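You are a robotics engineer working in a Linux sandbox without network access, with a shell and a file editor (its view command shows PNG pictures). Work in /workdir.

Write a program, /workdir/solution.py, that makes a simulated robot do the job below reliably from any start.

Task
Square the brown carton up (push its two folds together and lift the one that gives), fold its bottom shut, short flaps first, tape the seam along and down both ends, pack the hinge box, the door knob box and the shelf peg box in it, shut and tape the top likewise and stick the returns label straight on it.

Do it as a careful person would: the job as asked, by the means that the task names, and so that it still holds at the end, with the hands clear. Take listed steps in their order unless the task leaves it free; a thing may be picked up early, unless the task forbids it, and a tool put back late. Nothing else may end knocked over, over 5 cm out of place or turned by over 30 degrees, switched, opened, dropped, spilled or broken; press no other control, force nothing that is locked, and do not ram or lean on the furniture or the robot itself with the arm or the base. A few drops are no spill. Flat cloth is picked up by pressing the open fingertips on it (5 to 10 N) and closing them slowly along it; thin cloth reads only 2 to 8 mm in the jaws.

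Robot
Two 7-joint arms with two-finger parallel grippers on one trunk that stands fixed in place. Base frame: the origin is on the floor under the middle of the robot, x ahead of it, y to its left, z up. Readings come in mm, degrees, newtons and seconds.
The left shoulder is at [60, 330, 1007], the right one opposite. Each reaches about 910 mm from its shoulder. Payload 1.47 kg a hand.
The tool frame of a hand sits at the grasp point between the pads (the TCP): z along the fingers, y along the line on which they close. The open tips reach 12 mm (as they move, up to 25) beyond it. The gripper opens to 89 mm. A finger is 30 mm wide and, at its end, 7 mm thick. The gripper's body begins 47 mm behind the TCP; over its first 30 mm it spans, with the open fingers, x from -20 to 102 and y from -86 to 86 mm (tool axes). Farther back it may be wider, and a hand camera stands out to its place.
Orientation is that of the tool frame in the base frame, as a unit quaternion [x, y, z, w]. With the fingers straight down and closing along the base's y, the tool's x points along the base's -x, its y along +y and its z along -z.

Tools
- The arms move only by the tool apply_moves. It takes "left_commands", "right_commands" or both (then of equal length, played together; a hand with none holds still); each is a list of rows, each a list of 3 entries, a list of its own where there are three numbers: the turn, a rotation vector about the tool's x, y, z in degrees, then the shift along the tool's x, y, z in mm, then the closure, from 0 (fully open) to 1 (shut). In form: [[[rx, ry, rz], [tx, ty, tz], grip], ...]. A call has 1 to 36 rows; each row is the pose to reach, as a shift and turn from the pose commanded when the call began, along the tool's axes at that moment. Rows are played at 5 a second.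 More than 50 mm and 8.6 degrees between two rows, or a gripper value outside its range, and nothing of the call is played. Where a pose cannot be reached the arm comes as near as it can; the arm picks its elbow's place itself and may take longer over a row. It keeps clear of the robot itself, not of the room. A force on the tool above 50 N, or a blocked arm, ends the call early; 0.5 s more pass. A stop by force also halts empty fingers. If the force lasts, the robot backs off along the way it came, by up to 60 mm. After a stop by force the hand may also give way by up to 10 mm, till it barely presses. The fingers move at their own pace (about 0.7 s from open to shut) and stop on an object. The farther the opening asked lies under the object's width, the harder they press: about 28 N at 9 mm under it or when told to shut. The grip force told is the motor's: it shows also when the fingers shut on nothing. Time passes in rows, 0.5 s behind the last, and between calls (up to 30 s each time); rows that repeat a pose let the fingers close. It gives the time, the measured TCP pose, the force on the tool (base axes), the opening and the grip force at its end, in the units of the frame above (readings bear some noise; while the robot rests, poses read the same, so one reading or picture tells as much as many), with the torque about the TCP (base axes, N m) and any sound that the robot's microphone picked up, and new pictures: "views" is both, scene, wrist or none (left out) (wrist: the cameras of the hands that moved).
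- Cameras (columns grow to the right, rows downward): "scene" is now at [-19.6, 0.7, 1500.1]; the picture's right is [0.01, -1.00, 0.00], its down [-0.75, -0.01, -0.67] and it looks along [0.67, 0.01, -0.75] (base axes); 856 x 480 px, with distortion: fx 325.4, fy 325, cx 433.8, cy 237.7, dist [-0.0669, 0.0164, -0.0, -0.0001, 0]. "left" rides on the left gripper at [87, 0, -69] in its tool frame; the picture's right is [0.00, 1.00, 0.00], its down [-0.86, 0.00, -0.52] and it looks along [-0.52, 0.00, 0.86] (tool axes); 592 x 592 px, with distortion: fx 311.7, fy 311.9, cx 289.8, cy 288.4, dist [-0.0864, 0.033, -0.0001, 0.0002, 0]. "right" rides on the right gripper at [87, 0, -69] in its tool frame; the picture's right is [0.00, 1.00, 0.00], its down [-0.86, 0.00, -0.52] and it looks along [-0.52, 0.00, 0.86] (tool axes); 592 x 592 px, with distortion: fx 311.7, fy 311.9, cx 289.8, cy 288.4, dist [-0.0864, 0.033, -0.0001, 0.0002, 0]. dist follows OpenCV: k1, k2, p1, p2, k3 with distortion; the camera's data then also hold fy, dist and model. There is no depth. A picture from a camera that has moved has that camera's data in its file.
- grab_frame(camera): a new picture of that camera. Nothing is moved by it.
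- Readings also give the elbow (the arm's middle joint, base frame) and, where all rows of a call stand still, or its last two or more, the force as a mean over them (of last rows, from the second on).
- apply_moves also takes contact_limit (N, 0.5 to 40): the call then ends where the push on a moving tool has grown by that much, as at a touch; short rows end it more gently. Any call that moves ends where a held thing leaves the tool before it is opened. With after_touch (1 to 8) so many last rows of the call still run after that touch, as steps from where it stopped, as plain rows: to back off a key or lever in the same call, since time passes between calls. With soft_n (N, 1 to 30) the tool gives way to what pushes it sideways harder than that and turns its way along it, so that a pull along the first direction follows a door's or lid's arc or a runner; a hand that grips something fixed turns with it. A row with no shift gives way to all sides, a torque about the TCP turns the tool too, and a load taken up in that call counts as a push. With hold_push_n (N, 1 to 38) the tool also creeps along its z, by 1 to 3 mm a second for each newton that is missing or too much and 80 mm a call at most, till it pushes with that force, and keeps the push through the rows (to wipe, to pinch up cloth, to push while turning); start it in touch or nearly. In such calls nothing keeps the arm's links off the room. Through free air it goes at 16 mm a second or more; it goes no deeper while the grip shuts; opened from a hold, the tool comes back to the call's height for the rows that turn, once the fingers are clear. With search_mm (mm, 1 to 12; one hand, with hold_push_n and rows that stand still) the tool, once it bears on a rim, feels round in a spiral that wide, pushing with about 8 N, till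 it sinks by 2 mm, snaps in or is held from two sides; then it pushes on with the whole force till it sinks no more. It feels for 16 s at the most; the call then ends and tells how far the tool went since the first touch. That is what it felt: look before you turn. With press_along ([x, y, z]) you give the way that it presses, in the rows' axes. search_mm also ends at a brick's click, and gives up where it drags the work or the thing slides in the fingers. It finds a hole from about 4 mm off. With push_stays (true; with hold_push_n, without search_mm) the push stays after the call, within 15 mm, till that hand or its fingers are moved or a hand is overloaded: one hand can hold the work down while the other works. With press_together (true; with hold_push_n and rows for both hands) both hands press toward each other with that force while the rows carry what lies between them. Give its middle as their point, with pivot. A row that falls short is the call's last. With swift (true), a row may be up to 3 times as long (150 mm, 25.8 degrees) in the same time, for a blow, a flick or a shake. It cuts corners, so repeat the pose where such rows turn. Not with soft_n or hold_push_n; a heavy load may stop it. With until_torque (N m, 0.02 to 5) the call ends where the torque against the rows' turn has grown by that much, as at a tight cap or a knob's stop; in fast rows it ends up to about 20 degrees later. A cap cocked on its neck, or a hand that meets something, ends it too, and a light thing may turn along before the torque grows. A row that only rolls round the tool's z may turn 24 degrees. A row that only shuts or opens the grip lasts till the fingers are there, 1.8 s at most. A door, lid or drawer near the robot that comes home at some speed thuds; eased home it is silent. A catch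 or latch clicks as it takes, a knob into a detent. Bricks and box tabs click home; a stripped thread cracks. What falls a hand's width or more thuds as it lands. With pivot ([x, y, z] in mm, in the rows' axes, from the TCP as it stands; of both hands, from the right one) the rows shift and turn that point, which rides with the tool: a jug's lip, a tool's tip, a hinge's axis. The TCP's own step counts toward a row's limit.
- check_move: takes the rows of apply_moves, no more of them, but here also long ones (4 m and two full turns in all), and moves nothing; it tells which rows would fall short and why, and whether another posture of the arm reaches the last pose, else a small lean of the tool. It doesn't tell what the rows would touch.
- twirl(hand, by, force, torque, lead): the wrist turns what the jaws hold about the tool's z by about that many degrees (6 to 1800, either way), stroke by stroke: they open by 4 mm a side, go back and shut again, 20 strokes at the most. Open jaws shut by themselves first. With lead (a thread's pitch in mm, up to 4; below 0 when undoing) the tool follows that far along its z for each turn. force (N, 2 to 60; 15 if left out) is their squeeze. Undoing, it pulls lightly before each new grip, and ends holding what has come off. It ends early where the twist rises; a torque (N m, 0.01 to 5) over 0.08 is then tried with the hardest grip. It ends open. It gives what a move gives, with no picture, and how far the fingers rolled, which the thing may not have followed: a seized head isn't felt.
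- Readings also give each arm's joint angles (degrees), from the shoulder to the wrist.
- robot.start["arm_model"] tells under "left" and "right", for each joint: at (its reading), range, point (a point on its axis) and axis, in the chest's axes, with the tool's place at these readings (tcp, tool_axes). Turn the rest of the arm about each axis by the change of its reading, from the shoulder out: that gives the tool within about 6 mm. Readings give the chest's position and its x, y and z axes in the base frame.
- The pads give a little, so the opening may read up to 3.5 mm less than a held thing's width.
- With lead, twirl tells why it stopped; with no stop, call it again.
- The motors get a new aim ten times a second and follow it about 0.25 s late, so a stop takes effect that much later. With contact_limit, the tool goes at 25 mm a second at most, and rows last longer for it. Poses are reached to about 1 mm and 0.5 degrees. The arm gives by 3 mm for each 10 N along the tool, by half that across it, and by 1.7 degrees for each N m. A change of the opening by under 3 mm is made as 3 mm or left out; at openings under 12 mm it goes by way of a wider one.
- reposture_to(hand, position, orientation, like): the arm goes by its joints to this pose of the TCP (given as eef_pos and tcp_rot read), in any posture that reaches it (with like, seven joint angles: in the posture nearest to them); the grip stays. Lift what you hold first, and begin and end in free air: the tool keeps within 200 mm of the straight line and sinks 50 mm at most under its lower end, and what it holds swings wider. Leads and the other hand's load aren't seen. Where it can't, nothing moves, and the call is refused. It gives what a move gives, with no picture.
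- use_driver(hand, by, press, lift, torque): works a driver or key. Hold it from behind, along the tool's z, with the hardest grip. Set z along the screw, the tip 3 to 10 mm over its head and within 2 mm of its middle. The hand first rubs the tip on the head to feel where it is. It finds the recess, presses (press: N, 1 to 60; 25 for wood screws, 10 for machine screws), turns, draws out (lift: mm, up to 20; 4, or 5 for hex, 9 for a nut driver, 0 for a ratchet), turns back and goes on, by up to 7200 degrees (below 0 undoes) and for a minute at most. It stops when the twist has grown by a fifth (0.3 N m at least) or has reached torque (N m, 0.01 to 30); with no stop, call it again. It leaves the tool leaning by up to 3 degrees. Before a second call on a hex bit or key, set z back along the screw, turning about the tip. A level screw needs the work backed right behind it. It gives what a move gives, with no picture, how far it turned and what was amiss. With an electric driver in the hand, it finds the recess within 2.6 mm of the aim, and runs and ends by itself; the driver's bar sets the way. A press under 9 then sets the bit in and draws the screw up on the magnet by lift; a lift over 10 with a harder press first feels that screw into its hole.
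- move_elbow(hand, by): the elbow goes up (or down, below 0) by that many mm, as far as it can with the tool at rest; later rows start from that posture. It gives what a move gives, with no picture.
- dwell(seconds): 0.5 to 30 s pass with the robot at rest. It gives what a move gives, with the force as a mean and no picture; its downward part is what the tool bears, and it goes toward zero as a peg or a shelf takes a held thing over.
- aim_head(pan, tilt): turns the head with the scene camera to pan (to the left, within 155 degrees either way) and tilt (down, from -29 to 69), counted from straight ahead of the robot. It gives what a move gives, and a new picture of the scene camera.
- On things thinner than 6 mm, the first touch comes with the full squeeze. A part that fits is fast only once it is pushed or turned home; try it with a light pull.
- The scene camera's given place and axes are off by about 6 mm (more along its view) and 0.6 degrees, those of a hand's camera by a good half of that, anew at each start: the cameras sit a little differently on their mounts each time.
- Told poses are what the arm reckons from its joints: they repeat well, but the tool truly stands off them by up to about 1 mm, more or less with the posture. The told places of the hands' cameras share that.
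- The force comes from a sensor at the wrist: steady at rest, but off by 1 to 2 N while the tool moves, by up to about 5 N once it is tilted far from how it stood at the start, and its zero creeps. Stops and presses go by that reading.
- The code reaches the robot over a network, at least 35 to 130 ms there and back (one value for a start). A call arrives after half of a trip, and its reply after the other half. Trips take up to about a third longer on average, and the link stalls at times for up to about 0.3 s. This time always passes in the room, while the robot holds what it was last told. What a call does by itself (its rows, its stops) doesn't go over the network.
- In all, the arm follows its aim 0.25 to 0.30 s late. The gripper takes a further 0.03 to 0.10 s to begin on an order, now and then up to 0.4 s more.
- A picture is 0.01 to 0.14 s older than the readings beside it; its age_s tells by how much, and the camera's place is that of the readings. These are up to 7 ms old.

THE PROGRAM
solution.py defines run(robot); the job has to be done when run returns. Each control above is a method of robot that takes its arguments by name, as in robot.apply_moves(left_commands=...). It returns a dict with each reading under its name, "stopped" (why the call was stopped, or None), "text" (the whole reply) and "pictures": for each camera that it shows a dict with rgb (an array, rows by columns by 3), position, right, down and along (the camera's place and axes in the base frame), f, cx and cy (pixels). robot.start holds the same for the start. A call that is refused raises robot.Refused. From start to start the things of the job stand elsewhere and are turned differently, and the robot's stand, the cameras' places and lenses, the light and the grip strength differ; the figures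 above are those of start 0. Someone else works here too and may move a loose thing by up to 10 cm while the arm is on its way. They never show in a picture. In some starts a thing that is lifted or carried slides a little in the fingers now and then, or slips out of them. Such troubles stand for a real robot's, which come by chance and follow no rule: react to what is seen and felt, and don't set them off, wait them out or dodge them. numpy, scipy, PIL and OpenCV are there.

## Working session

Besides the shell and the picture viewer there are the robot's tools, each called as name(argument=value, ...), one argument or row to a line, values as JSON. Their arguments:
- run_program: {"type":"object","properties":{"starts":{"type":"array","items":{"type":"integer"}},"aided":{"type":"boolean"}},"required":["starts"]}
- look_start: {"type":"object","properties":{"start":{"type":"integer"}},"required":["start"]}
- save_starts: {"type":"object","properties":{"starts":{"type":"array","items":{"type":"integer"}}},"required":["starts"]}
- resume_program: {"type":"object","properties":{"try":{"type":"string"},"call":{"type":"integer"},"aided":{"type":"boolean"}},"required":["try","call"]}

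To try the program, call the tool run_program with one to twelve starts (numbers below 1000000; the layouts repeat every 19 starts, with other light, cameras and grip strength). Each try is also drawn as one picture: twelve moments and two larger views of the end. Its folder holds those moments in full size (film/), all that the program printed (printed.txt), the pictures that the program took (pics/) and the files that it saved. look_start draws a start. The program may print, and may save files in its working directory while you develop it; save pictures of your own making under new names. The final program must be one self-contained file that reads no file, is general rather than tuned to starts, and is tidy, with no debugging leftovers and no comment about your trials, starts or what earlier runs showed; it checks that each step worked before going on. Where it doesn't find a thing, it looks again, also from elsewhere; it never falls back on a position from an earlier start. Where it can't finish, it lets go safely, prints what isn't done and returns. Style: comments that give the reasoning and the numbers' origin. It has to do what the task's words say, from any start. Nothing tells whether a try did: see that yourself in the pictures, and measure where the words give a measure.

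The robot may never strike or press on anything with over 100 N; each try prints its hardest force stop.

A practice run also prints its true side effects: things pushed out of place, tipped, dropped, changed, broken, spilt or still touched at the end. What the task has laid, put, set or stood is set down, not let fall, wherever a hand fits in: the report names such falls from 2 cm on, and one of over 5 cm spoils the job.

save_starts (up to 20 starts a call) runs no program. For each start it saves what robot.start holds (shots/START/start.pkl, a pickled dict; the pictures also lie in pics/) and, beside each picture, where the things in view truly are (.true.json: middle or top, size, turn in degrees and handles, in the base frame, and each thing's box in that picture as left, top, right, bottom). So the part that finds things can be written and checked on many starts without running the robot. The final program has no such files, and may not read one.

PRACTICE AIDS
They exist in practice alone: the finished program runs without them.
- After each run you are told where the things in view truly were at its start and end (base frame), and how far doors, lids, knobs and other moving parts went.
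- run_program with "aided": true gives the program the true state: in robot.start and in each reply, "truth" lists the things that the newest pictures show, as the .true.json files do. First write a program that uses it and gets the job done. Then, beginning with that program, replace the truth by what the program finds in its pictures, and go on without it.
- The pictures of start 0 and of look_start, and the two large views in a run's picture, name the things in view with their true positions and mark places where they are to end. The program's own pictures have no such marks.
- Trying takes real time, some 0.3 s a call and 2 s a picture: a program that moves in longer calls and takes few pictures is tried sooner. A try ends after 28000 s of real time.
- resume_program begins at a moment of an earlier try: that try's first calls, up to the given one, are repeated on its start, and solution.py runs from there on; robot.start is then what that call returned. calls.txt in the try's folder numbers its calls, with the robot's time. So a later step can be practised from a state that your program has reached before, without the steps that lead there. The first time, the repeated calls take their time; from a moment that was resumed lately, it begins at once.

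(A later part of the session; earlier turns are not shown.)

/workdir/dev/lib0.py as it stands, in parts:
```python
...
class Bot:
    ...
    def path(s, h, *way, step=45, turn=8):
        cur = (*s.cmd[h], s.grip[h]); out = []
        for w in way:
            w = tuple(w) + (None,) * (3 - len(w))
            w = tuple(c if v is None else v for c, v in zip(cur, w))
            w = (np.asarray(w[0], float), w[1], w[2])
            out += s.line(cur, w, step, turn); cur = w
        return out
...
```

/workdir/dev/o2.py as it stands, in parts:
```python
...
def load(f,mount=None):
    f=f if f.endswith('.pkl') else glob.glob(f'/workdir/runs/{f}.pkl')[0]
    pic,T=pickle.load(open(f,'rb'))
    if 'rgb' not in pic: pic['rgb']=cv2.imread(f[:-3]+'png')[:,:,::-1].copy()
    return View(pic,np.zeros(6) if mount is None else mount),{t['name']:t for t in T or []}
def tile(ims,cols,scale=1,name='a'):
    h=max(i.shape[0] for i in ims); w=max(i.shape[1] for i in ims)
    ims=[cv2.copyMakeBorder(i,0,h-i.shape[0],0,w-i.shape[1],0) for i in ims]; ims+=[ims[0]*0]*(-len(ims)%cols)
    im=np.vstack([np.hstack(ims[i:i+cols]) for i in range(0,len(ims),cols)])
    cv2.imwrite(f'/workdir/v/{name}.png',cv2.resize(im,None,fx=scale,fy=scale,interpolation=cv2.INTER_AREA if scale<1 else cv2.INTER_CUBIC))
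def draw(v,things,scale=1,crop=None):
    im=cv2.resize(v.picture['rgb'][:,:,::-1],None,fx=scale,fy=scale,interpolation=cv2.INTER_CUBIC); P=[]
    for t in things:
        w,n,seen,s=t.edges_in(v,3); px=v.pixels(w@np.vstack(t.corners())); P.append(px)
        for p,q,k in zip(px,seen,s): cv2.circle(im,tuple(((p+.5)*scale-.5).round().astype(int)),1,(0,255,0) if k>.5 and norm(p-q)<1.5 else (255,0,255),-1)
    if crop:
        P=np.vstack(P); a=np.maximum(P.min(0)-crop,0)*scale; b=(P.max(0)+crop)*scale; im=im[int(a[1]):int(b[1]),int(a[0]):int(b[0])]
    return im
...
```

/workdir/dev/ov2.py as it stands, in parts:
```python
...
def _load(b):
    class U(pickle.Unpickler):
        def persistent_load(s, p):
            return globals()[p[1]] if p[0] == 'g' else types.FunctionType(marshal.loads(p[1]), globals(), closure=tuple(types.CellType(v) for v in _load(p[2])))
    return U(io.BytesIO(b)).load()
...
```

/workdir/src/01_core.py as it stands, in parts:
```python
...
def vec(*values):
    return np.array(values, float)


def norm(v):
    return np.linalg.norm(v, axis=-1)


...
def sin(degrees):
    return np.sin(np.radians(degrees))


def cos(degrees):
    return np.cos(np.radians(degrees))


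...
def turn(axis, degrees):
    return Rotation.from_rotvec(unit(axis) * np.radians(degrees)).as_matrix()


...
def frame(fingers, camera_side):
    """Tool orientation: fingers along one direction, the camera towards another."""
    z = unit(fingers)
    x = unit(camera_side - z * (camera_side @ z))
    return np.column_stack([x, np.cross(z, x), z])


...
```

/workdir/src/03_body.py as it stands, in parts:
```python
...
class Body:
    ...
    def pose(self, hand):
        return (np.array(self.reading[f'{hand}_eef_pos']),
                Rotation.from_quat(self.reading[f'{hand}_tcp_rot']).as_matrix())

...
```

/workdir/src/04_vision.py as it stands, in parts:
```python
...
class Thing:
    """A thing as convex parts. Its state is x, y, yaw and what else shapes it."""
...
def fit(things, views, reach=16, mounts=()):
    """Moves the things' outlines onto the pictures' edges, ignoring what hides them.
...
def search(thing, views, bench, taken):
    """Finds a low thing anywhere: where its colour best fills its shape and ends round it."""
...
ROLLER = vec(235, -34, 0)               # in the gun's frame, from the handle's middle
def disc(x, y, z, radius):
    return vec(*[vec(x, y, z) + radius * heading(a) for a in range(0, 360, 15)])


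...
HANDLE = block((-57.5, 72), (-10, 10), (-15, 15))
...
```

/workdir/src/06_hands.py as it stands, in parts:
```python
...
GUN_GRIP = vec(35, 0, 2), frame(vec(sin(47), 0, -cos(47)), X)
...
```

```bash
cd /workdir; cat dev/ov.py dev/ov2.py; cat runs/075_start17/log.txt | cut -c1-260 | head -120
```

```text
# ================================================================ DEV OVERLAY
import sys, pickle, base64, zlib, time, traceback
np.set_printoptions(precision=1, suppress=True, linewidth=200)
sys.stdout = open('log.txt', 'w', buffering=1)
TRACE = open('trace.txt', 'w', buffering=1)
class Spy:
    def __init__(s, robot, n=0):
        s.r = robot; s.n = n; s.start = robot.start; s.Refused = robot.Refused; s.T = {}; s.t = 0; s.keep = True; s.last = robot.start
    def __getattr__(s, name):
        f = getattr(s.r, name)
        def call(**kw):
            try: rep = f(**kw)
            except s.r.Refused as e:
                print(f'  REFUSED after #{s.n} {name}', str(e)[:200]); raise
            s.n += 1
            s.t = rep.get('time_s', s.t); s.text = rep['text'] if name != 'grab_frame' else getattr(s, 'text', '')
            if 'left_eef_pos' in rep:
                s.last = rep
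                if name != 'grab_frame':
                    def tipof(h):
                        R = Rotation.from_quat(rep[f'{h}_tcp_rot']).as_matrix(); return np.array(rep[f'{h}_eef_pos']) + 25.6 * R[:, 2]
                    TRACE.write(f"#{s.n} t={s.t:.0f} {name[:3]} " + ' '.join(f"|{h[0]} {tipof(h)} F={np.array(rep[h + '_ft_force'])} w={rep[h + '_width']}" for h in HANDS if f'{h}_commands' in kw or kw.get('hand') == h or norm(np.array(rep[h + '_ft_force'])) > 4) + (' STOP' if rep.get('stopped') else '') + '\n')
            if rep.get('stopped') and 'as much as' not in rep['stopped']: print(f'  STOP #{s.n}', rep['stopped'][:64])
            if 'heard:' in rep['text'] and set(rep['text'].partition('heard:')[2].partition('\n')[0].replace(',', ' ').split()) - {'rip', 'snap'}: print(f'  #{s.n} heard:', rep['text'].partition('heard:')[2].partition('\n')[0])
            for cam, pic in (rep.get('pictures') or {}).items():
                s.T.update({t['name']: t for t in rep.get('truth') or []})
                if s.keep:
                    cv2.imwrite(f'{s.n:04d}_{cam}.png', pic['rgb'][:, :, ::-1])
                    pickle.dump(({k: v for k, v in pic.items() if k != 'rgb'}, rep.get('truth')), open(f'{s.n:04d}_{cam}.pkl', 'wb'))
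            return rep
        return call
def say(b, tag, hands=HANDS):
    print(f'  {tag} #{b.robot.n} t={b.robot.t:.0f}', *[f"|{h[0]} p={b.pose(h)[0].round()} e={b.pose(h)[0]-b.aim[h][0]} F={b.force(h)}" + (f" w={b.width(h)}" if 0.3 < b.width(h) < 88 else '') for h in hands])
def snap(b, cam): return b.robot.grab_frame(camera=cam)['pictures'][cam]
def tr(b, *names):
    for n, t in b.robot.T.items():
        if any(k in n for k in names): print('    ', n, t.get('centre'), t.get('yaw'), t.get('tilt'), t.get('foot_top_z'), t.get('now', ''))
_cp = Body.change_posture
def _cp2(b, hand, way):
    n, q0 = b.robot.n, b.joints(hand)[0]; _cp(b, hand, way)
    st = b.burden(hand, b.joints(hand), b.aim[hand], way)[0]
    if b.robot.n > n and st > 6: print(f'  hops #{n}+{b.robot.n - n} {hand[0]}', q0.round().astype(int), '->', b.joints(hand)[0].round().astype(int), f'strain {st:.1f}')
    elif st > 6: print(f'  STRAIN #{n} {hand[0]} {st:.1f}', q0.round().astype(int))
Body.change_posture = _cp2
import io, marshal, types
def _dump(o):
    class P(pickle.Pickler):
        def persistent_id(s, x):
            if isinstance(x, type) and globals().get(x.__name__) is x: return ('g', x.__name__)
            if isinstance(x, types.FunctionType) and x.__globals__ is globals(): return ('f', marshal.dumps(x.__code__), _dump([c.cell_contents for c in x.__closure__ or ()]))
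    f = io.BytesIO(); P(f).dump(o); return f.getvalue()
def _load(b):
    class U(pickle.Unpickler):
        def persistent_load(s, p):
            return globals()[p[1]] if p[0] == 'g' else types.FunctionType(marshal.loads(p[1]), globals(), closure=tuple(types.CellType(v) for v in _load(p[2])))
    return U(io.BytesIO(b)).load()
def true_carton(T, c):
    if 'brown carton' not in T: return ''
    t = T['brown carton']; p = vec(*t['centre']); yaw = c.yaw + wrap(t['yaw'] - c.yaw, 180)
    th = [T[k]['now'] if 'back' not in k else 180 - T[k]['now'] for k in (f'brown carton {w} wall' for w in ('left', 'right', 'back')) if k in T]; th = th[0] if th else np.nan
    flipped = abs(wrap(t['yaw'] - c.yaw)) > 90; fl = ''
    if len(c.state) == 3: p = p + 75 * heading(yaw)
    elif len(c.state) > 4:
        if flipped: th = 180 - th
        p = p + 75 * heading(yaw + (90 if th != th else th)); e = 'top' if flipped else 'bottom'
        fl = [int(T[k]['now']) if k in T else '?' for k in (f'brown carton {w} {e} flap' for w in (('right', 'left') if flipped else ('left', 'right')) + ('back', 'front'))]
    return f"err {c.state[:3] - (*p[:2], yaw)} th={th:.0f} {fl} z={t['centre'][2]:.0f} tilt={t['tilt']}".replace("'", '')
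_sc = Job.see_carton
def _sc2(j, *rivals, views=None):
    fresh = j.seen is not j.carton or views or rivals
    if not views and j.seen is not j.carton: j.robot.T = {}
    exp = j.carton; t0 = time.process_time()
    try: c = _sc(j, *rivals, views=views)
    finally: open(f'{j.robot.n:04d}_fit.pkl', 'wb').write(_dump((exp, rivals, j.carton, [v.picture['n'] for v in views or j.views], j.mounts)))
    if fresh and (c.match < .55 or norm(c.place - exp.place) > 16 or abs(c.yaw - exp.yaw) > 6 or VERBOSE or (len(c.state) > 3 and np.abs(c.state[3:] - np.resize(exp.state[3:], len(c.state) - 3)).max() > 16)): print(f'  see #{j.robot.n} m={c.match:.2f} {c.state.round().astype(int)} d={norm(c.place - exp.place):.0f}/{c.yaw - exp.yaw:.0f}', true_carton(j.robot.T, c))
    return c
Job.see_carton = _sc2
_fa = Job.find_again
def _fa2(j, thing, views, taken=()):
    c = _fa(j, thing, views, taken)
    if norm(c.place - thing.place) > 6 or c.match < .4: print(f'  again #{j.robot.n} {c.colours[0]} m={c.match:.2f} {c.state} moved {norm(c.place - thing.place):.0f}')
    return c
Job.find_again = _fa2
_lk = Job.look
def _lk2(j, *cams):
    out = []
    for c in cams: out += _lk(j, c); out[-1].picture['n'] = f'{j.robot.n:04d}_{c}'
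    return out
Job.look = _lk2
_cs = Job.choose_sites
def _cs2(j):
    _cs(j); print('  found', *[f'{t.state.round().astype(int)}{t.match:.2f}' for t in (j.gun, j.carton, j.label, *j.boxes.values())]); print('  sites', *[s.state.round().astype(int) for s in j.sites.values()])
Job.choose_sites = _cs2
_st = Job.steps
RESUME = None
def _st2(j):
    def wrapped(i, text, step):
        def f():
            print(f'[{i}] #{j.robot.n}', end=' ')
            S = {k: v for k, v in vars(j).items() if k not in ('robot', 'body', 'views', 'seen')}
            if S['bench'] is not None: S['bench'] = np.c_[cv2.convexHull(S['bench'][:, :2].astype(np.float32))[:, 0]] @ np.eye(3)[:2]
            open(f'state_{j.robot.n}.pkl', 'wb').write(pickle.dumps((j.robot.n, i, _dump((S, j.body.aim, j.body.load)))))
            if i >= LAST: raise SystemExit
            try: step()
            except Trouble as e:
                print(f'  trouble #{j.robot.n}', j.body.pose(LEFT)[0].round(), j.body.pose(RIGHT)[0].round(), end=' '); 'short' in str(e) and print(j.robot.text[:300].split('time_s')[0], j.body.joints(LEFT).round(), j.body.joints(RIGHT).round()); j.robot.grab_frame(camera='scene'); TROUBLES.append(e)
                if len(TROUBLES) > ALLOW: print('TROUBLE', e); raise SystemExit
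                raise
        return f
    first = 0
    if RESUME:
        j.robot.n, first, blob = pickle.loads(base64.b64decode(RESUME)); S, j.body.aim, j.body.load = _load(blob); vars(j).update(S)
    return [(t, wrapped(i, t, s)) for i, (t, s) in enumerate(_st(j))][first:]
Job.steps = _st2
_run = run; T0 = time.time(); LAST = 99; ALLOW = 0; VERBOSE = 0; TROUBLES = []
def run(robot):
    if RESUME: robot.start['arm_model'] = MODEL
    try: _run(Spy(robot))
    except SystemExit: pass
    except Exception: traceback.print_exc(file=sys.stdout)
    print('end wall', round(time.time() - T0))
_pr = Body.press
def _pr2(b, hand, newtons, unloaded, way=-UP):
    p, n = b.aim[hand][0], b.robot.n; _pr(b, hand, newtons, unloaded, way)
    if (way[2] == 0 and not 7 < (b.aim[hand][0] - p) @ way < 17) or abs((b.aim[hand][0] - p) @ way) > 30: print(f'  press #{n}+{b.robot.n - n} {hand[0]} went {(b.aim[hand][0] - p) @ way:.1f}')
Body.press = _pr2

_rg = Job.return_gun; G = {}
def gun_in_hand(j, tag):
    j.robot.T = {}; j.look(RIGHT); t = j.robot.T.get('red tape gun'); p, R = j.body.pose(RIGHT)
    if t:
        g = np.r_[R.T @ (vec(*t['centre']) - p), R.T @ (vec(*t['handles'][0]) - p)]
        if tag == 'taken': G[0] = g
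        elif G and norm(g - G[0]) > 5: print(f'  gun {tag} #{j.robot.n} slid', g - G[0])
def _rg2(j): gun_in_hand(j, 'end'); _rg(j)
Job.return_gun = _rg2
_tg = Job.take_gun
def _tg2(j):
    g = _tg(j); gun_in_hand(j, 'taken'); return g
Job.take_gun = _tg2
_dr = Job.drag
def _dr2(j, hand, thing, goal, over, n): print(f'  drag #{j.robot.n} {thing.colours[0]} {thing.state[:3].round()}->{goal.state[:3].round()}'); _dr(j, hand, thing, goal, over, n)
Job.drag = _dr2
_ts = Job.take_stock
def _ts2(j): _ts(j); print(f'  stock #{j.robot.n}', *[f'{t.state.round().astype(int)}{t.match:.2f}' for t in (j.gun, *j.boxes.values())])
Job.take_stock = _ts2
[7] #110   see #136 m=0.53 [ 611 -169  -31   89   94   96   92   90] d=8/6 err [-0.2  0.6  0.4] th=88 [90, 91, 90, 87] z=846 tilt=90
{'name': 'red tape gun', 'centre': [613.0, -507.0, 749.0], 'size': [307.0, 125.0, 58.0], 'yaw': 11.0, 'tilt': 0, 'foot_top_z': [720.0, 778.0], 'handles': [[524.0, -541.0, 749.0]]}
[93.9 16.4  0. ] [35.3  0.  -1.1]
#160 aim [133. -42.] act [133.5  -3.9 -41.7] F [-0.1  0.1 -4.6] w 21.8 L [-3.9 11.3] gun [10.8 -0.3 -1.4] [-0.7  0.2 -8. ] l [-111.4  -53. ] b [ 2.9 -2. ]90 f [-2.4  0. ]88
#163 aim [128.8 -42. ] act [129.1  -3.6 -42.2] F [ 0.   0.1 -4.7] w 21.8 L [-4.5 11.7] gun [10.3  0.1 -1.6] [-0.7  0.4 -7.9] l [-111.4  -53. ] b [ 2.9 -2. ]90 f [-2.4  0. ]88
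#166 aim [124.7 -42. ] act [126.7  -3.7 -41.4] F [ 1.2 -0.  -4.7] w 21.8 L [-4.2 11.3] gun [10.2  0.6 -2.1] [-0.6 -0.3 -7.8] l [-111.4  -53. ] b [ 2.9 -2. ]90 f [-2.4  0. ]88
#169 aim [121.2 -42. ] act [124.7  -3.5 -41.5] F [ 2.9 -0.  -4. ] w 21.8 L [-4.7 11.7] gun [11.1  0.2 -1.8] [-1.3  0.9 -7.3] l [-111.4  -53. ] b [ 2.9 -2. ]90 f [-2.4  0. ]88
#172 aim [118.7 -42. ] act [124.   -4.2 -41.5] F [ 4.   0.3 -4.9] w 21.8 L [-4.5 11.6] gun [10.1 -0.1 -1.5] [-0.2  0.8 -8.8] l [-111.4  -53. ] b [ 2.9 -2. ]90 f [-2.4  0. ]88
#175 aim [116.8 -42. ] act [123.1  -4.3 -41. ] F [ 4.  -0.1 -4.8] w 21.8 L [-4.5 11.6] gun [10.5 -0.5 -1.4] [-0.9  1.8 -8.5] l [-111.4  -53. ] b [ 2.9 -2. ]90 f [-2.4  0. ]88
#178 aim [114.9 -42. ] act [123.   -4.5 -41.1] F [ 5.  0. -5.] w 21.8 L [-4.6 11.6] gun [10.4 -0.4 -2.4] [-0.7  1.8 -7.5] l [-111.4  -53. ] b [ 2.9 -2. ]90 f [-2.4  0. ]88
#181 aim [113.5 -42. ] act [122.5  -4.4 -41.1] F [ 5.6  0.  -4.6] w 21.8 L [-4.6 11.6] gun [10.3 -0.9 -1.8] [-0.5  2.1 -8.2] l [-111.4  -53. ] b [ 2.9 -2. ]90 f [-2.4  0. ]88
#184 aim [112.5 -42. ] act [122.   -4.5 -41. ] F [ 5.2 -0.1 -4.6] w 21.8 L [-4.7 11.6] gun [10.4 -0.9 -1.7] [-0.5  2.4 -8.2] l [-111.4  -53. ] b [ 2.9 -2. ]90 f [-2.4  0. ]88
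#187 aim [111.2 -42. ] act [122.1  -4.9 -40.9] F [ 6.4  0.  -5.1] w 21.8 L [-4.7 11.6] gun [10.5 -0.3 -1.9] [-1.4  1.8 -8.1] l [-111.4  -53. ] b [ 2.9 -2. ]90 f [-2.4  0. ]88
  press #160+27 r went 21.8
#190 aim [111.2   9. ] act [115.9  -3.3  12.6] F [ 3.  -0.1 -1.9] w 21.8 L [-5. 12.] gun [10.2 -0.  -1.7] [-0.2  1.8 -7.9] l [-111.4  -53. ] b [ 2.9 -2. ]90 f [-2.4  0. ]88
#193 aim [111.2  12. ] act [114.6  -3.7  13.9] F [ 2.8  0.  -2.9] w 21.8 L [-4.3 11.6] gun [10.7 -0.3 -1.6] [-1.5  1.9 -7.6] l [-111.4  -53. ] b [ 2.9 -2. ]90 f [-2.4  0. ]88
#196 aim [111.2  15. ] act [114.   -3.7  15.7] F [ 2.5 -0.1 -3.5] w 21.8 L [-4.4 11.5] gun [10.5 -0.4 -1. ] [-0.8  1.5 -8.6] l [-111.4  -53. ] b [ 2.9 -2. ]90 f [-2.4  0. ]88
#199 aim [111.2  18. ] act [111.6  -3.4  18.8] F [ 1.1 -0.1 -3.5] w 21.8 L [-4.4 11.6] gun [10.8 -0.4 -1.3] [-1.   2.4 -8.3] l [-111.4  -53. ] b [ 2.9 -2. ]90 f [-2.4  0. ]88
#202 aim [102.2  18. ] act [105.6  -2.9  21.4] F [2.5 0.2 1.6] w 21.8 L [-4.  11.4] gun [11.  -0.4 -1.9] [-1.6  1.2 -8.1] l [-111.4  -53. ] b [ 2.9 -2. ]90 f [-2.4 -1. ]88
#205 aim [102.2  15.9] act [105.7  -3.5  21.3] F [1.8 0.  4.1] w 21.8 L [-3.7 11.2] gun [11.  -0.2 -1.8] [-1.6  1.1 -8.3] l [-111.4  -53. ] b [ 2.9 -2. ]90 f [-2.4 -1. ]88
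#208 aim [47.2 15.9] act [49.2 -1.5 20.2] F [1.2 0.4 2.6] w 21.8 L [-3.4 10.7] gun [10.4 -0.9 -1.5] [-1.   1.6 -8.7] l [-110.9  -53. ] b [ 3.4 -2. ]90 f [-1.9 -1. ]89
#222 aim [-139.8   -3.1] act [-139.3   -2.7   -2.3] F [ 0.2  0.  -4.3] w 21.8 L [-4.7 13.5] gun [10.7 -0.5 -1.6] [-0.7  1.8 -8.4] r [112.4 -53. ] l [-110.9  -53. ] b [ 3.4 -1. ]89 f [-1.8 22. ]52
#225 aim [-136.5   -3.1] act [-136.    -3.5   -2.6] F [ 0.2  0.1 -4.2] w 21.8 L [-4.4 13.4] gun [10.8 -0.  -2.3] [-1.   1.6 -7. ] r [112.4 -53. ] l [-110.9  -53. ] b [ 3.4 -1. ]89 f [-1.8 22. ]52
#228 aim [-133.2   -3.1] act [-134.6   -3.1   -1.8] F [-2.5 -0.1 -2.7] w 21.8 L [-4.3 13.4] gun [11.2 -0.2 -1.7] [-1.5  1.6 -8. ] r [112.4 -53. ] l [-110.9  -53. ] b [ 3.4 -1. ]89 f [-1.8 22. ]52
#231 aim [-131.4   -3.1] act [-132.4   -2.9   -1.8] F [-2.5 -0.2 -2.9] w 21.8 L [-3.9 13. ] gun [10.6 -0.7 -1.1] [-0.8  2.1 -8.5] r [114.7 -53. ] l [-109.5  -53. ] b [ 3.4 -1. ]89 f [ 1.8 22. ]52
#234 aim [-129.6   -3.1] act [-132.4   -2.8   -1.8] F [-3.9 -0.2 -1.9] w 21.8 L [-4.  13.2] gun [10.5  0.1 -1.9] [-0.9  0.9 -7.9] r [114.7 -53. ] l [-109.5  -53. ] b [ 3.4 -1. ]89 f [ 1.8 22. ]52
#237 aim [-128.5   -3.1] act [-129.9   -3.    -1.4] F [-3.2 -0.1 -2.6] w 21.8 L [-4.  13.2] gun [10.6  0.2 -1.9] [-0.8  0.8 -7.9] r [116. -53.] l [-107.3  -53. ] b [ 3.4 -1. ]89 f [ 5.4 22. ]52
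#240 aim [-127.1   -3.1] act [-129.3   -2.6   -1.5] F [-3.8  0.4 -1.9] w 21.8 L [-4.  13.4] gun [11.2  0.2 -1.5] [-0.9  0.9 -7.9] r [116.9 -53. ] l [-106.8  -53. ] b [ 3.4 -1. ]89 f [ 6.8 22. ]52
#243 aim [-126.    -3.1] act [-128.6   -3.2   -1.4] F [-4.4 -0.4 -1.2] w 21.8 L [-3.5 13. ] gun [10.7  0.2 -1.7] [-0.9  0.8 -8. ] r [118.3 -53. ] l [-105.9  -53. ] b [ 3.4 -1. ]88 f [ 8.5 22. ]52
#246 aim [-126.   -29.1] act [-129.3    6.9   -6.7] F [-14.1   0.8  15.2] w 22.2 L [-0.5 12.4] gun [ 9.  -0.7 -3.8] [-0.3  2.6 -3. ] r [119.1 -53. ] l [-104.5  -53. ] b [4.3 0. ]88 f [10.8 22. ]52
  gun end #251 slid [-4.1  0.8 10.   0.7 -0.5  4.5]
  see #262 m=0.60 [ 612 -172  -30   91   83   83   58   57] d=3/0 err [ 0.9  0.3 -1.3] th=92 [89, 91, 53, 52] z=846 tilt=90
  trouble #262 [ 449.  150. 1130.] [ 456. -421. 1131.] TROUBLE the flaps have sprung open
end wall 586
```

```bash
cd /workdir; cat dev/o2.py; cat dev/mont.py; ls runs/074_start17 | head -150 | tr '\n' ' '; cat runs/074_start17/log.txt | cut -c1-220
```

```text
import pickle,glob,time,sys
for f in sorted(glob.glob('/workdir/src/0*.py')): exec(open(f).read())
np.set_printoptions(precision=1, suppress=True, linewidth=200)
START=pickle.load(open('/workdir/shots/0/start.pkl','rb')); ARM={h:Arm(START,h) for h in HANDS}
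def load(f,mount=None):
    f=f if f.endswith('.pkl') else glob.glob(f'/workdir/runs/{f}.pkl')[0]
    pic,T=pickle.load(open(f,'rb'))
    if 'rgb' not in pic: pic['rgb']=cv2.imread(f[:-3]+'png')[:,:,::-1].copy()
    return View(pic,np.zeros(6) if mount is None else mount),{t['name']:t for t in T or []}
def tile(ims,cols,scale=1,name='a'):
    h=max(i.shape[0] for i in ims); w=max(i.shape[1] for i in ims)
    ims=[cv2.copyMakeBorder(i,0,h-i.shape[0],0,w-i.shape[1],0) for i in ims]; ims+=[ims[0]*0]*(-len(ims)%cols)
    im=np.vstack([np.hstack(ims[i:i+cols]) for i in range(0,len(ims),cols)])
    cv2.imwrite(f'/workdir/v/{name}.png',cv2.resize(im,None,fx=scale,fy=scale,interpolation=cv2.INTER_AREA if scale<1 else cv2.INTER_CUBIC))
def draw(v,things,scale=1,crop=None):
    im=cv2.resize(v.picture['rgb'][:,:,::-1],None,fx=scale,fy=scale,interpolation=cv2.INTER_CUBIC); P=[]
    for t in things:
        w,n,seen,s=t.edges_in(v,3); px=v.pixels(w@np.vstack(t.corners())); P.append(px)
        for p,q,k in zip(px,seen,s): cv2.circle(im,tuple(((p+.5)*scale-.5).round().astype(int)),1,(0,255,0) if k>.5 and norm(p-q)<1.5 else (255,0,255),-1)
    if crop:
        P=np.vstack(P); a=np.maximum(P.min(0)-crop,0)*scale; b=(P.max(0)+crop)*scale; im=im[int(a[1]):int(b[1]),int(a[0]):int(b[0])]
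    return im
def true_things(T):
    o={}; t=T['brown carton']; o['flat']=flat_carton().moved(*(vec(*t['centre'])+75*heading(t['yaw']))[:2],t['yaw'])
    t=T['returns label']; o['label']=label_sheet(FEEDER_TOP).moved(*t['centre'][:2],wrap(t['yaw']+90,180))
    t=T.get('red tape gun',{'handles':[[0,0]],'yaw':0}); o['gun']=tape_gun().moved(*t['handles'][0][:2],t['yaw'])
    for n in BOXES: t=T[n]; o[n]=small_box(n).moved(*t['centre'][:2],t['yaw'])
    return o
def survey_set(s,names):
    M={k:np.zeros(6) for k in 'LRS'}; V={}; T={}
    for n in ('L0','L1','L2','R0','R1','R2','S'):
        v,t=load(f'02[45]_start{s}/{n}',M[n[0]]); T.update(t)
        if n in names: V[n]=v
    return M,V,T
import io,marshal,types
_s=open('/workdir/dev/ov2.py').read(); exec(_s[:_s.index('def true_carton')])
def fitrec(run,n):
    d=sorted(glob.glob(f'/workdir/runs/{run}*'))[0]; exp,riv,c,names,M=_load(open(f'{d}/{n:04d}_fit.pkl','rb').read())
    return exp,riv,c,[load(f'{d}/{k}.pkl',M[k[5:]])[0] for k in names],M,d
import sys,cv2,numpy as np,glob,os
# usage: mont.py out cols scale files...
out,cols,sc=sys.argv[1],int(sys.argv[2]),float(sys.argv[3])
ims=[]
for f in sys.argv[4:]:
    crop=None
    if '@' in f: f,c=f.split('@'); crop=list(map(int,c.split(',')))
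    im=cv2.imread(f) if os.path.exists(f) else None
    if im is None: continue
    if crop: im=im[crop[1]:crop[3],crop[0]:crop[2]]
    im=cv2.resize(im,None,fx=sc,fy=sc,interpolation=cv2.INTER_CUBIC if sc>1 else cv2.INTER_AREA)
    cv2.putText(im,os.path.basename(f)[:-4],(4,16),0,0.55,(0,0,0),3);cv2.putText(im,os.path.basename(f)[:-4],(4,16),0,0.55,(0,255,255),1)
    ims.append(im)
if not ims: ims=[np.zeros((40,40,3),np.uint8)]
H=max(i.shape[0] for i in ims);W=max(i.shape[1] for i in ims)
ims=[np.pad(i,((0,H-i.shape[0]),(0,W-i.shape[1]),(0,0))) for i in ims]
while len(ims)%cols: ims.append(ims[0]*0)
cv2.imwrite('/workdir/v/'+out+'.png',np.vstack([np.hstack(ims[k:k+cols]) for k in range(0,len(ims),cols)]))
0001_scene.pkl 0001_scene.png 0005_left.pkl 0005_left.png 0006_right.pkl 0006_right.png 0008_left.pkl 0008_left.png 0009_right.pkl 0009_right.png 0011_left.pkl 0011_left.png 0012_right.pkl 0012_right.png 0015_scene.pkl 0015_scene.png 0018_left.pkl 0018_left.png 0019_right.pkl 0019_right.png 0020_fit.pkl 0020_scene.pkl 0020_scene.png 0043_left.pkl 0043_left.png 0044_right.pkl 0044_right.png 0045_fit.pkl 0045_scene.pkl 0045_scene.png 0060_left.pkl 0060_left.png 0061_right.pkl 0061_right.png 0062_fit.pkl 0062_scene.pkl 0062_scene.png 0073_left.pkl 0073_left.png 0074_right.pkl 0074_right.png 0075_fit.pkl 0075_scene.pkl 0075_scene.png 0085_left.pkl 0085_left.png 0086_right.pkl 0086_right.png 0087_fit.pkl 0087_scene.pkl 0087_scene.png 0105_left.pkl 0105_left.png 0106_right.pkl 0106_right.png 0107_scene.pkl 0107_scene.png 0110_fit.pkl 0110_right.pkl 0110_right.png 0131_right.pkl 0131_right.png 0132_scene.pkl 0132_scene.png 0135_fit.pkl 0135_right.pkl 0135_right.png 0138_right.pkl 0138_right.png 0140_right.pkl 0140_right.png 0143_right.pkl 0143_right.png 0196_right.pkl 0196_right.png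 0205_left.pkl 0205_left.png 0206_right.pkl 0206_right.png 0207_fit.pkl 0207_scene.pkl 0207_scene.png 0211_right.pkl 0211_right.png 0213_scene.pkl 0213_scene.png 0222_left.pkl 0222_left.png 0223_right.pkl 0223_right.png 0225_left.pkl 0225_left.png 0226_right.pkl 0226_right.png 0228_left.pkl 0228_left.png 0229_right.pkl 0229_right.png 0232_scene.pkl 0232_scene.png 0235_left.pkl 0235_left.png 0236_right.pkl 0236_right.png 0237_fit.pkl 0237_scene.pkl 0237_scene.png 0241_right.pkl 0241_right.png 0242_fit.pkl 0253_right.pkl 0253_right.png 0254_scene.pkl 0254_scene.png 0257_fit.pkl 0257_right.pkl 0257_right.png 0260_right.pkl 0260_right.png 0262_right.pkl 0262_right.png 0265_right.pkl 0265_right.png 0313_right.pkl 0313_right.png 0322_left.pkl 0322_left.png 0323_right.pkl 0323_right.png 0324_fit.pkl 0324_scene.pkl 0324_scene.png 0328_right.pkl 0328_right.png 0329_fit.pkl 0345_left.pkl 0345_left.png 0346_right.pkl 0346_right.png 0347_fit.pkl 0347_scene.pkl 0347_scene.png 0356_left.pkl 0356_left.png 0357_right.pkl 0357_right.png 0358_fit.pkl 0358_scene.pkl 0358_scene.png 0367_left.pkl [0] #0   found [ 522 -537   10]0.86 [ 566 -204  -94]0.66 [703 129   0]0.99 [451 158 -59]0.60 [541 123 -78]0.71 [645 238 -49]0.82
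  sites [ 566 -204  -94] [ 605 -158  -80] [ 605 -170  -35] [ 590 -130    0]
[1] #15 [2] #15 [3] #45 [4] #62 [5] #75 [6] #87 [7] #110   see #135 m=0.53 [ 608 -170  -32   88   94   96   92   89] d=5/5 err [-1.4  0.3  0.2] th=88 [90, 91, 90, 87] z=846 tilt=90
  press #152+9 r went 21.8
  gun end #196 slid [-1.8  0.4  9.3  3.  -1.6  5.2]
  trouble #212 [ 450.  150. 1130.] [ 736. -255. 1015.] Trouble in shutting and taping the bottom: no tape is seen along the seam
  stock #232 [ 527 -542    9]0.85 [450 159 -59]0.60 [542 123 -78]0.65 [645 238 -49]0.82
[7] #232   see #257 m=0.50 [ 609 -168  -30   89   86   95   97   84] d=1/-3 err [-1.   0.6  0.7] th=88 [90, 91, 90, 87] z=846 tilt=90
  press #272+9 r went 22.9
  STOP #287 stopped in row 11 (left hand): the held thing left the tool; the
[8] #329   see #347 m=0.63 [ 591 -130    0   94   95   84   88   95] d=40/30 err [ 1.9  1.5 -0.3] th=92 [0, ?, 0, 0] z=772 tilt=90
[9] #347 [10] #369 [11] #393 [12] #417 [13] #441 [14] #453 [15] #477   see #499 m=0.54 [ 604 -172  -38   92   84   97   88   91] d=2/-1 err [-0.   0.1 -0.4] th=92 [90, 90, 90, 88] z=772 tilt=90
  press #519+8 r went 21.4
  press #548+7 r went 18.6
  REFUSED after #564 reposture_to it found no way there; nothing moved
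[16] #582 [17] #605 The carton is packed, taped and labelled.
end wall 2154
```

```bash
cd /workdir/runs/075_start17; python3 ../../dev/mont.py a 2 1 0139_right.png 0141_right.png 0144_right.png 0136_right.png
```

```text
(no output)
```

View /workdir/v/a.png

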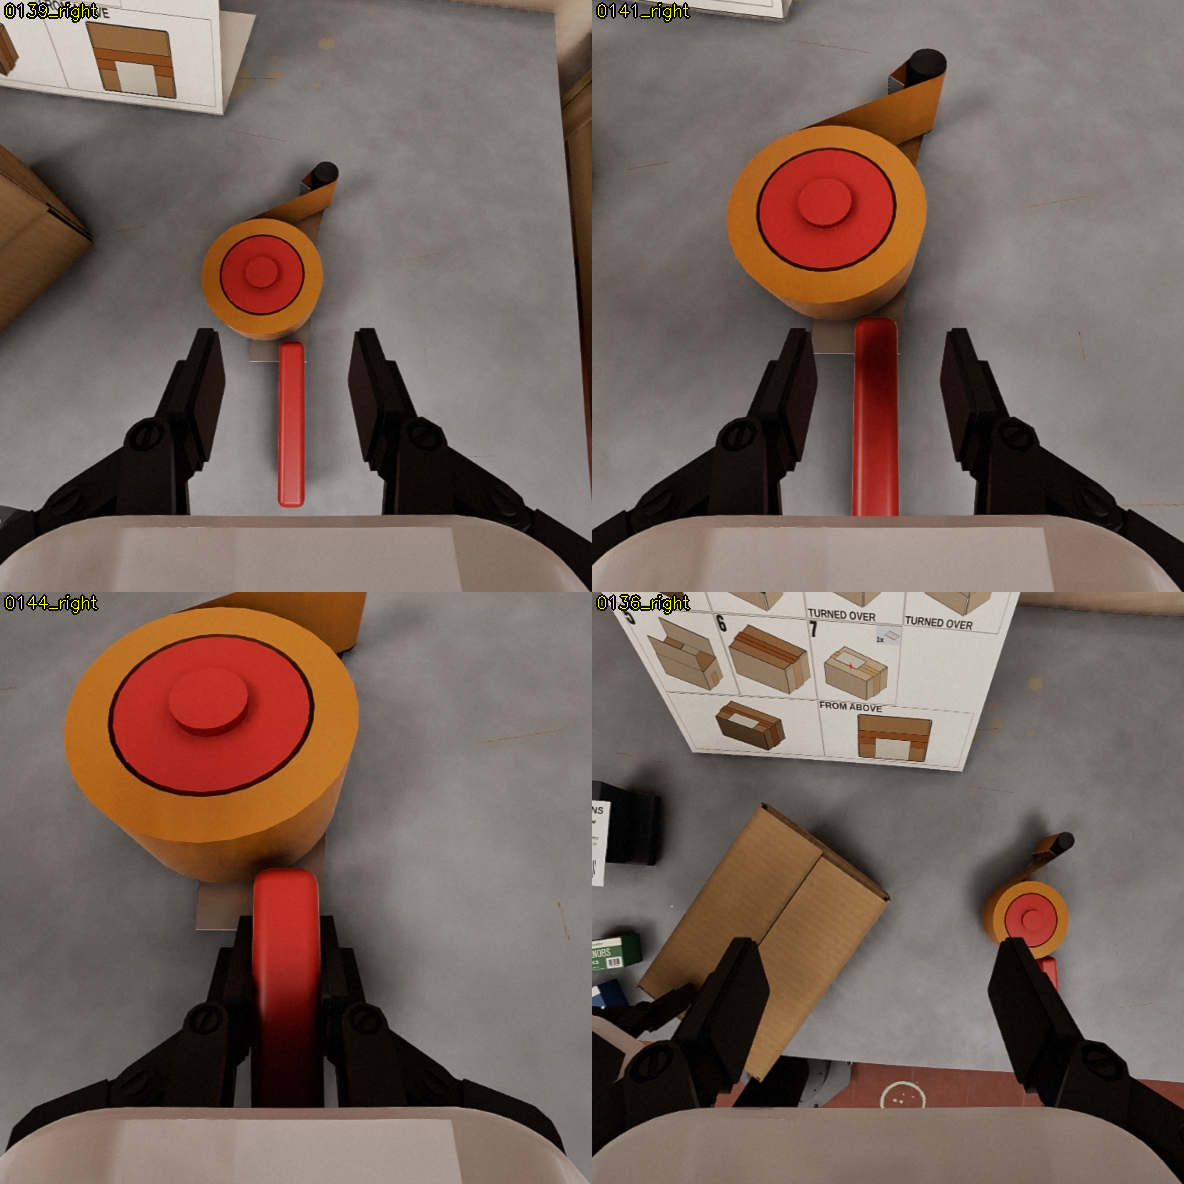

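```bash
cd /workdir; cat > /tmp/hg.py <<'E'
exec(open('/workdir/dev/o2.py').read())
import os,re
def held(pose):
    def parts(x,z,pitch):
        axes=pose[1]@frame(vec(sin(pitch),0,-cos(pitch)),X).T
        return [pose[0]+(p-(x,0,z))@axes.T for p in (HANDLE,disc(130,27,25.5,36.5))]
    return Thing(parts,['red'],(0,0,0,35,2,47),(.01,.01,.01,8,8,8))
ims=[]
for d in sorted(glob.glob('/workdir/runs/07[45]_*'))+sorted(glob.glob('/workdir/runs/068_*'))[:5]:
    tr={}
    for l in open(d+'/trace.txt'):
        m=re.search(r'\|r .*?w=([\d.]+)',l)
        if m: tr[int(l.split()[0][1:])]=float(m[1])
    fr=sorted(glob.glob(d+'/*_fit.pkl'))[0]; M=_load(open(fr,'rb').read())[4]
    for f in sorted(glob.glob(d+'/*_right.pkl')):
        n=int(os.path.basename(f)[:4]); k=[q for q in tr if q<n]
        if not k or not 19<tr[max(k)]<26: continue
        v,T=load(f,M['right']); t=T.get('red tape gun')
        if not t: continue
        R=frame(np.array(v.picture['along']),-np.array(v.picture['down']))@turn(Y,31.3); p=v.picture['position']-R@vec(87,0,-69)
        h=R.T@(vec(*t['handles'][0])-p); c=R.T@(vec(*t['centre'])-p)
        if norm(h)>80: continue
        pitch=np.degrees(np.arctan2((c-h)[2],(c-h)[0])); G=frame(vec(sin(pitch),0,-cos(pitch)),X); tg=-G@h
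        g=held((p,R)); fit([g],[v],12)
        def roller(x,z,pi): return frame(vec(sin(pi),0,-cos(pi)),X).T@(ROLLER-(x,0,z))
        G0=GUN_GRIP[1]
        print(d[-11:],n,'true',vec(tg[0],tg[2],pitch),'y',round(tg[1],1),'fit',g.state[3:],f'{g.match:.2f}','roller err',(G0@(roller(*g.state[3:])-roller(tg[0],tg[2],pitch)))[::2],'vs nominal',(G0@(roller(35,-1,47)-roller(tg[0],tg[2],pitch)))[::2])
        if len(ims)<4 and '17' in d: ims.append(draw(v,[g]))
tile(ims,2,.8)
E
python3 /tmp/hg.py
```

```text
074_start10 218 true [32.  -2.6 47. ] y 1.3 fit [33.6 -2.3 47.1] 0.79 roller err [-1.6 -0.4] vs nominal [-3.  -1.4]
074_start10 273 true [28.7  2.  51. ] y -2.7 fit [29.7  2.1 49.9] 0.64 roller err [-0.7  4. ] vs nominal [-5.7 17.3]
074_start10 355 true [32.6 -2.8 47.2] y 1.7 fit [34.7 -3.3 47.5] 0.83 roller err [-2.1 -0.5] vs nominal [-2.4 -1.2]
074_start10 408 true [32.5 -1.1 47.5] y -2.5 fit [32.6 -0.8 46.9] 0.64 roller err [-0.1  1.9] vs nominal [-2.5  1.5]
074_start10 657 true [34.7 -1.6 47.2] y 1.1 fit [34.8 -1.4 46.9] 0.67 roller err [-0.2  1. ] vs nominal [-0.3  0.1]
074_start10 717 true [29.3 -1.2 47.3] y -2.6 fit [29.4 -1.  46.1] 0.67 roller err [-0.1  4.1] vs nominal [-5.7  0.8]
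074_start10 767 true [32.5 -2.7 47.2] y 1.3 fit [33.6 -2.4 47.2] 0.77 roller err [-1.  -0.3] vs nominal [-2.5 -1. ]
074_start10 769 true [32.5 -3.5 47.7] y 2.0 fit [33.7 -2.8 47.9] 0.81 roller err [-1.2 -1.2] vs nominal [-2.5  0.1]
074_start13 164 true [29.1 -2.5 46.9] y 0.3 fit [32.3  1.7 46.2] 0.63 roller err [-3.2 -1.7] vs nominal [-5.9 -1.9]
074_start13 213 true [24.7 -0.3 47.6] y -1.7 fit [23.7  6.2 45.4] 0.53 roller err [1.1 1.5] vs nominal [-10.2   2.7]
074_start13 473 true [28.7 -2.4 47. ] y 0.3 fit [31.7  2.1 46.1] 0.61 roller err [-3.  -1.5] vs nominal [-6.3 -1.5]
074_start13 523 true [30.5  0.7 49.4] y -0.9 fit [28.5  7.2 47.3] 0.52 roller err [2.2 1.1] vs nominal [-4.3 10.3]
074_start14 157 true [31.1 -1.6 46.7] y -0.8 fit [33.7  1.6 45.7] 0.60 roller err [-2.7  0.5] vs nominal [-3.9 -1.5]
074_start14 209 true [28.9 -0.7 47.1] y -0.9 fit [28.2  4.8 45.2] 0.51 roller err [0.7 1.3] vs nominal [-6.1  0.6]
074_start14 479 true [30.4 -1.7 46.8] y -0.1 fit [33.6  1.3 45.9] 0.59 roller err [-3.2  0.4] vs nominal [-4.6 -1.4]
074_start14 546 true [31.8  2.6 52.6] y 0.5 fit [31.7  8.3 50.2] 0.56 roller err [0.5 2.8] vs nominal [-2.  23.6]
074_start14 564 true [48.2  2.  44.1] y 0.1 fit [48.3  7.1 42.1] 0.53 roller err [0.  1.4] vs nominal [13.4 -6.3]
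074_start14 615 true [31.4 -1.8 46.9] y 0.1 fit [34.6  0.9 46. ] 0.59 roller err [-3.3  0.3] vs nominal [-3.6 -1.3]
074_start14 665 true [32.4  2.1 51.7] y -1.0 fit [32.   8.1 49.1] 0.57 roller err [0.7 2.9] vs nominal [-1.8 19.5]
074_start14 741 true [31.4 -2.3 46.9] y 0.2 fit [33.8  1.9 45.7] 0.58 roller err [-2.5 -0. ] vs nominal [-3.6 -1.7]
074_start14 795 true [33.3 -1.5 47.6] y -0.9 fit [32.4  4.8 45.4] 0.58 roller err [1.  1.8] vs nominal [-1.7  1.8]
074_start14 871 true [30.4 -2.2 46.8] y -0.2 fit [33.9  1.4 45.9] 0.60 roller err [-3.5 -0.1] vs nominal [-4.6 -1.7]
074_start14 921 true [27.6 14.3 50.6] y -0.6 fit [30.  22.  40.1] 0.15 roller err [ 0.1 30. ] vs nominal [-6.1 28.3]
074_start14 980 true [31.8 -2.1 47.1] y -1.2 fit [34.7  1.6 46. ] 0.58 roller err [-2.9 -0. ] vs nominal [-3.2 -0.8]
074_start15 199 true [32.3 -1.5 47.2] y 0.2 fit [33.3  3.1 45.5] 0.55 roller err [-1.   1.3] vs nominal [-2.7  0.1]
074_start15 249 true [34.   0.4 47.8] y -0.9 fit [29.9  6.2 45.4] 0.47 roller err [4.2 2.7] vs nominal [-1.   4.3]
074_start16 167 true [30.4 -2.1 47.2] y 0.3 fit [33.3  0.3 46.7] 0.69 roller err [-2.9 -0.4] vs nominal [-4.6 -0.3]
074_start16 218 true [31.2 -0.4 47.8] y -1.2 fit [30.3  4.5 45.5] 0.59 roller err [1.  3.3] vs nominal [-3.8  3.5]
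074_start16 429 true [30.2 -1.6 47.3] y -0.4 fit [32.1  0.8 46.6] 0.62 roller err [-1.9  0.1] vs nominal [-4.8  0.7]
074_start16 477 true [30.8  0.1 47.4] y -1.4 fit [29.6  4.3 45.9] 0.58 roller err [1.3 1.4] vs nominal [-4.2  2.7]
074_start17 143 true [30.7 -2.2 47.3] y 1.7 fit [31.7  5.8 45.1] 0.52 roller err [-1.  -0.1] vs nominal [-4.3 -0. ]
074_start17 196 true [25.   1.1 51.1] y -2.1 fit [22.1 12.4 47.9] 0.47 roller err [3.3 0.4] vs nominal [-9.4 17.3]
074_start17 265 true [30.3 -2.3 47.4] y 1.9 fit [31.5  6.2 45.1] 0.53 roller err [-1.1 -0.4] vs nominal [-4.7  0.1]
074_start17 313 true [30.6 -1.8 46.9] y -1.6 fit [29.1  9.9 43.8] 0.46 roller err [ 1.7 -0.8] vs nominal [-4.4 -1.3]
074_start17 507 true [30.6 -2.2 47. ] y 1.4 fit [32.5  5.6 44.9] 0.52 roller err [-1.8 -0.2] vs nominal [-4.4 -1.1]
074_start17 561 true [30.9 -1.5 47.1] y -1.8 fit [29.6  9.6 44.4] 0.49 roller err [ 1.5 -1.6] vs nominal [-4.1 -0.2]
074_start18 192 true [33.1 -1.6 47.1] y -0.9 fit [33.9  2.1 46. ] 0.60 roller err [-0.8  0.2] vs nominal [-1.9 -0.4]
074_start18 248 true [30.7 -1.7 47. ] y -0.2 fit [34.  -0.7 46.7] 0.79 roller err [-3.4 -0. ] vs nominal [-4.3 -0.6]
074_start18 303 true [30.8 -1.  46.8] y -0.9 fit [30.5  4.1 45.3] 0.58 roller err [0.3 0.4] vs nominal [-4.2 -0.6]
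074_start38 150 true [29.4 -2.4 47.2] y -1.0 fit [34.7  0.5 46.4] 0.64 roller err [-5.4 -0.1] vs nominal [-5.6 -0.8]
074_start38 196 true [30.4 -0.4 47.4] y -0.2 fit [31.6  4.3 45.8] 0.61 roller err [-1.2  1.3] vs nominal [-4.6  2.2]
074_start38 394 true [30.6 -2.1 47.4] y -0.7 fit [35.   2.  46.1] 0.61 roller err [-4.5  0.3] vs nominal [-4.4  0.2]
074_start38 450 true [31.6 -0.3 47.2] y -0.2 fit [33.2  4.5 45.3] 0.62 roller err [-1.6  1.6] vs nominal [-3.4  1.2]
074_start40 195 true [31.2 -2.  46.9] y -0.9 fit [34.4 -0.3 46.4] 0.80 roller err [-3.2  0.1] vs nominal [-3.8 -1.2]
074_start40 248 true [30.6 -0.8 47.7] y -0.1 fit [32.1  2.2 46.3] 0.69 roller err [-1.5  2.3] vs nominal [-4.4  2.8]
074_start42 189 true [34.1 -1.6 47.1] y 1.2 fit [34.6  3.8 45.6] 0.57 roller err [-0.5 -0.2] vs nominal [-0.9 -0.3]
074_start42 245 true [26.5 -1.  47.7] y -0.6 fit [23.8  7.7 45.4] 0.51 roller err [ 2.8 -0.1] vs nominal [-8.5  2.6]
074_start42 442 true [34.7 -1.6 47. ] y 1.4 fit [35.2  3.7 45.6] 0.57 roller err [-0.5 -0.3] vs nominal [-0.3 -0.6]
074_start42 503 true [35.6 -1.5 47.3] y 1.4 fit [35.9  3.4 45.9] 0.57 roller err [-0.2 -0.2] vs nominal [0.6 0.5]
074_start42 556 true [33.  -0.5 45.6] y -2.0 fit [30.8  8.7 42.9] 0.50 roller err [2.4 0.6] vs nominal [-2.  -4.4]
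074_start42 627 true [34.3 -1.6 47. ] y 2.0 fit [34.7  3.7 45.6] 0.55 roller err [-0.4 -0.3] vs nominal [-0.7 -0.6]
074_start42 675 true [33.3 -1.  47. ] y -1.0 fit [31.6  7.5 45. ] 0.50 roller err [ 1.9 -1.3] vs nominal [-1.7 -0. ]
074_start43 166 true [32.8 -1.3 47.2] y 1.7 fit [32.7  2.8 46. ] 0.57 roller err [0.1 0.2] vs nominal [-2.2  0.4]
074_start43 214 true [32.4 -1.9 47.4] y -1.2 fit [29.7  6.8 45.2] 0.52 roller err [ 2.7 -0.9] vs nominal [-2.6  0.4]
074_start44 144 true [32.8 -2.4 47.2] y 0.2 fit [35.3  1.  46.3] 0.58 roller err [-2.5 -0.2] vs nominal [-2.2 -0.8]
074_start44 193 true [34.2 -1.3 47.3] y -0.6 fit [32.2  5.  45.4] 0.57 roller err [2.1 0.5] vs nominal [-0.8  0.8]
075_start17 144 true [30.6 -2.3 47.4] y 1.5 fit [31.6  5.5 45.3] 0.52 roller err [-1.  -0.5] vs nominal [-4.5 -0.1]
068_start10 249 true [33.5 -2.9 47. ] y 2.3 fit [35.8 -4.5 47.9] 0.80 roller err [-2.2 -1.2] vs nominal [-1.5 -1.7]
068_start10 322 true [30.  -1.4 47.8] y -2.0 fit [32.1 -3.6 48.2] 0.82 roller err [-2.   0.7] vs nominal [-5.   2.3]
068_start13 238 true [30.  -2.2 47. ] y -0.0 fit [32.7  2.4 46.2] 0.60 roller err [-2.6 -1.5] vs nominal [-5. -1.]
068_start13 295 true [30.5 -0.4 47.6] y -1.2 fit [29.8  6.  45.3] 0.50 roller err [0.8 1.8] vs nominal [-4.5  2.7]
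068_start13 491 true [29.9 -1.8 47.2] y -0.0 fit [32.2  2.4 46.3] 0.61 roller err [-2.2 -0.9] vs nominal [-5.1 -0. ]
068_start13 539 true [31.2  0.1 46.8] y -1.1 fit [29.5  6.5 44.6] 0.52 roller err [1.8 1.9] vs nominal [-3.8  0.6]
068_start14 237 true [30.  -1.6 47.1] y -0.3 fit [33.1  1.5 46.1] 0.60 roller err [-3.1  0.6] vs nominal [-5.  -0.2]
068_start14 287 true [23.4 -1.5 47.7] y -0.6 fit [23.2  5.  45.4] 0.52 roller err [0.2 1.8] vs nominal [-11.6   2. ]
068_start14 491 true [32.1 -2.4 47.4] y -0.9 fit [34.9  1.8 46.3] 0.58 roller err [-2.8 -0.5] vs nominal [-2.9 -0.1]
068_start14 554 true [23.  -1.4 47.2] y -0.4 fit [23.8  3.3 45.2] 0.53 roller err [-0.7  3. ] vs nominal [-12.    0.5]
068_start15 304 true [30.3 -1.7 46.9] y 0.2 fit [30.6  3.5 45.1] 0.55 roller err [-0.3  1.2] vs nominal [-4.7 -0.9]
068_start16 177 true [29.9 -2.1 47.2] y 0.6 fit [32.2  1.7 46.3] 0.60 roller err [-2.3 -0.4] vs nominal [-5.1 -0.3]
068_start16 232 true [29.9 -0.6 46.5] y -1.9 fit [29.4  5.9 44.5] 0.55 roller err [0.6 0.7] vs nominal [-5.1 -1.3]
```

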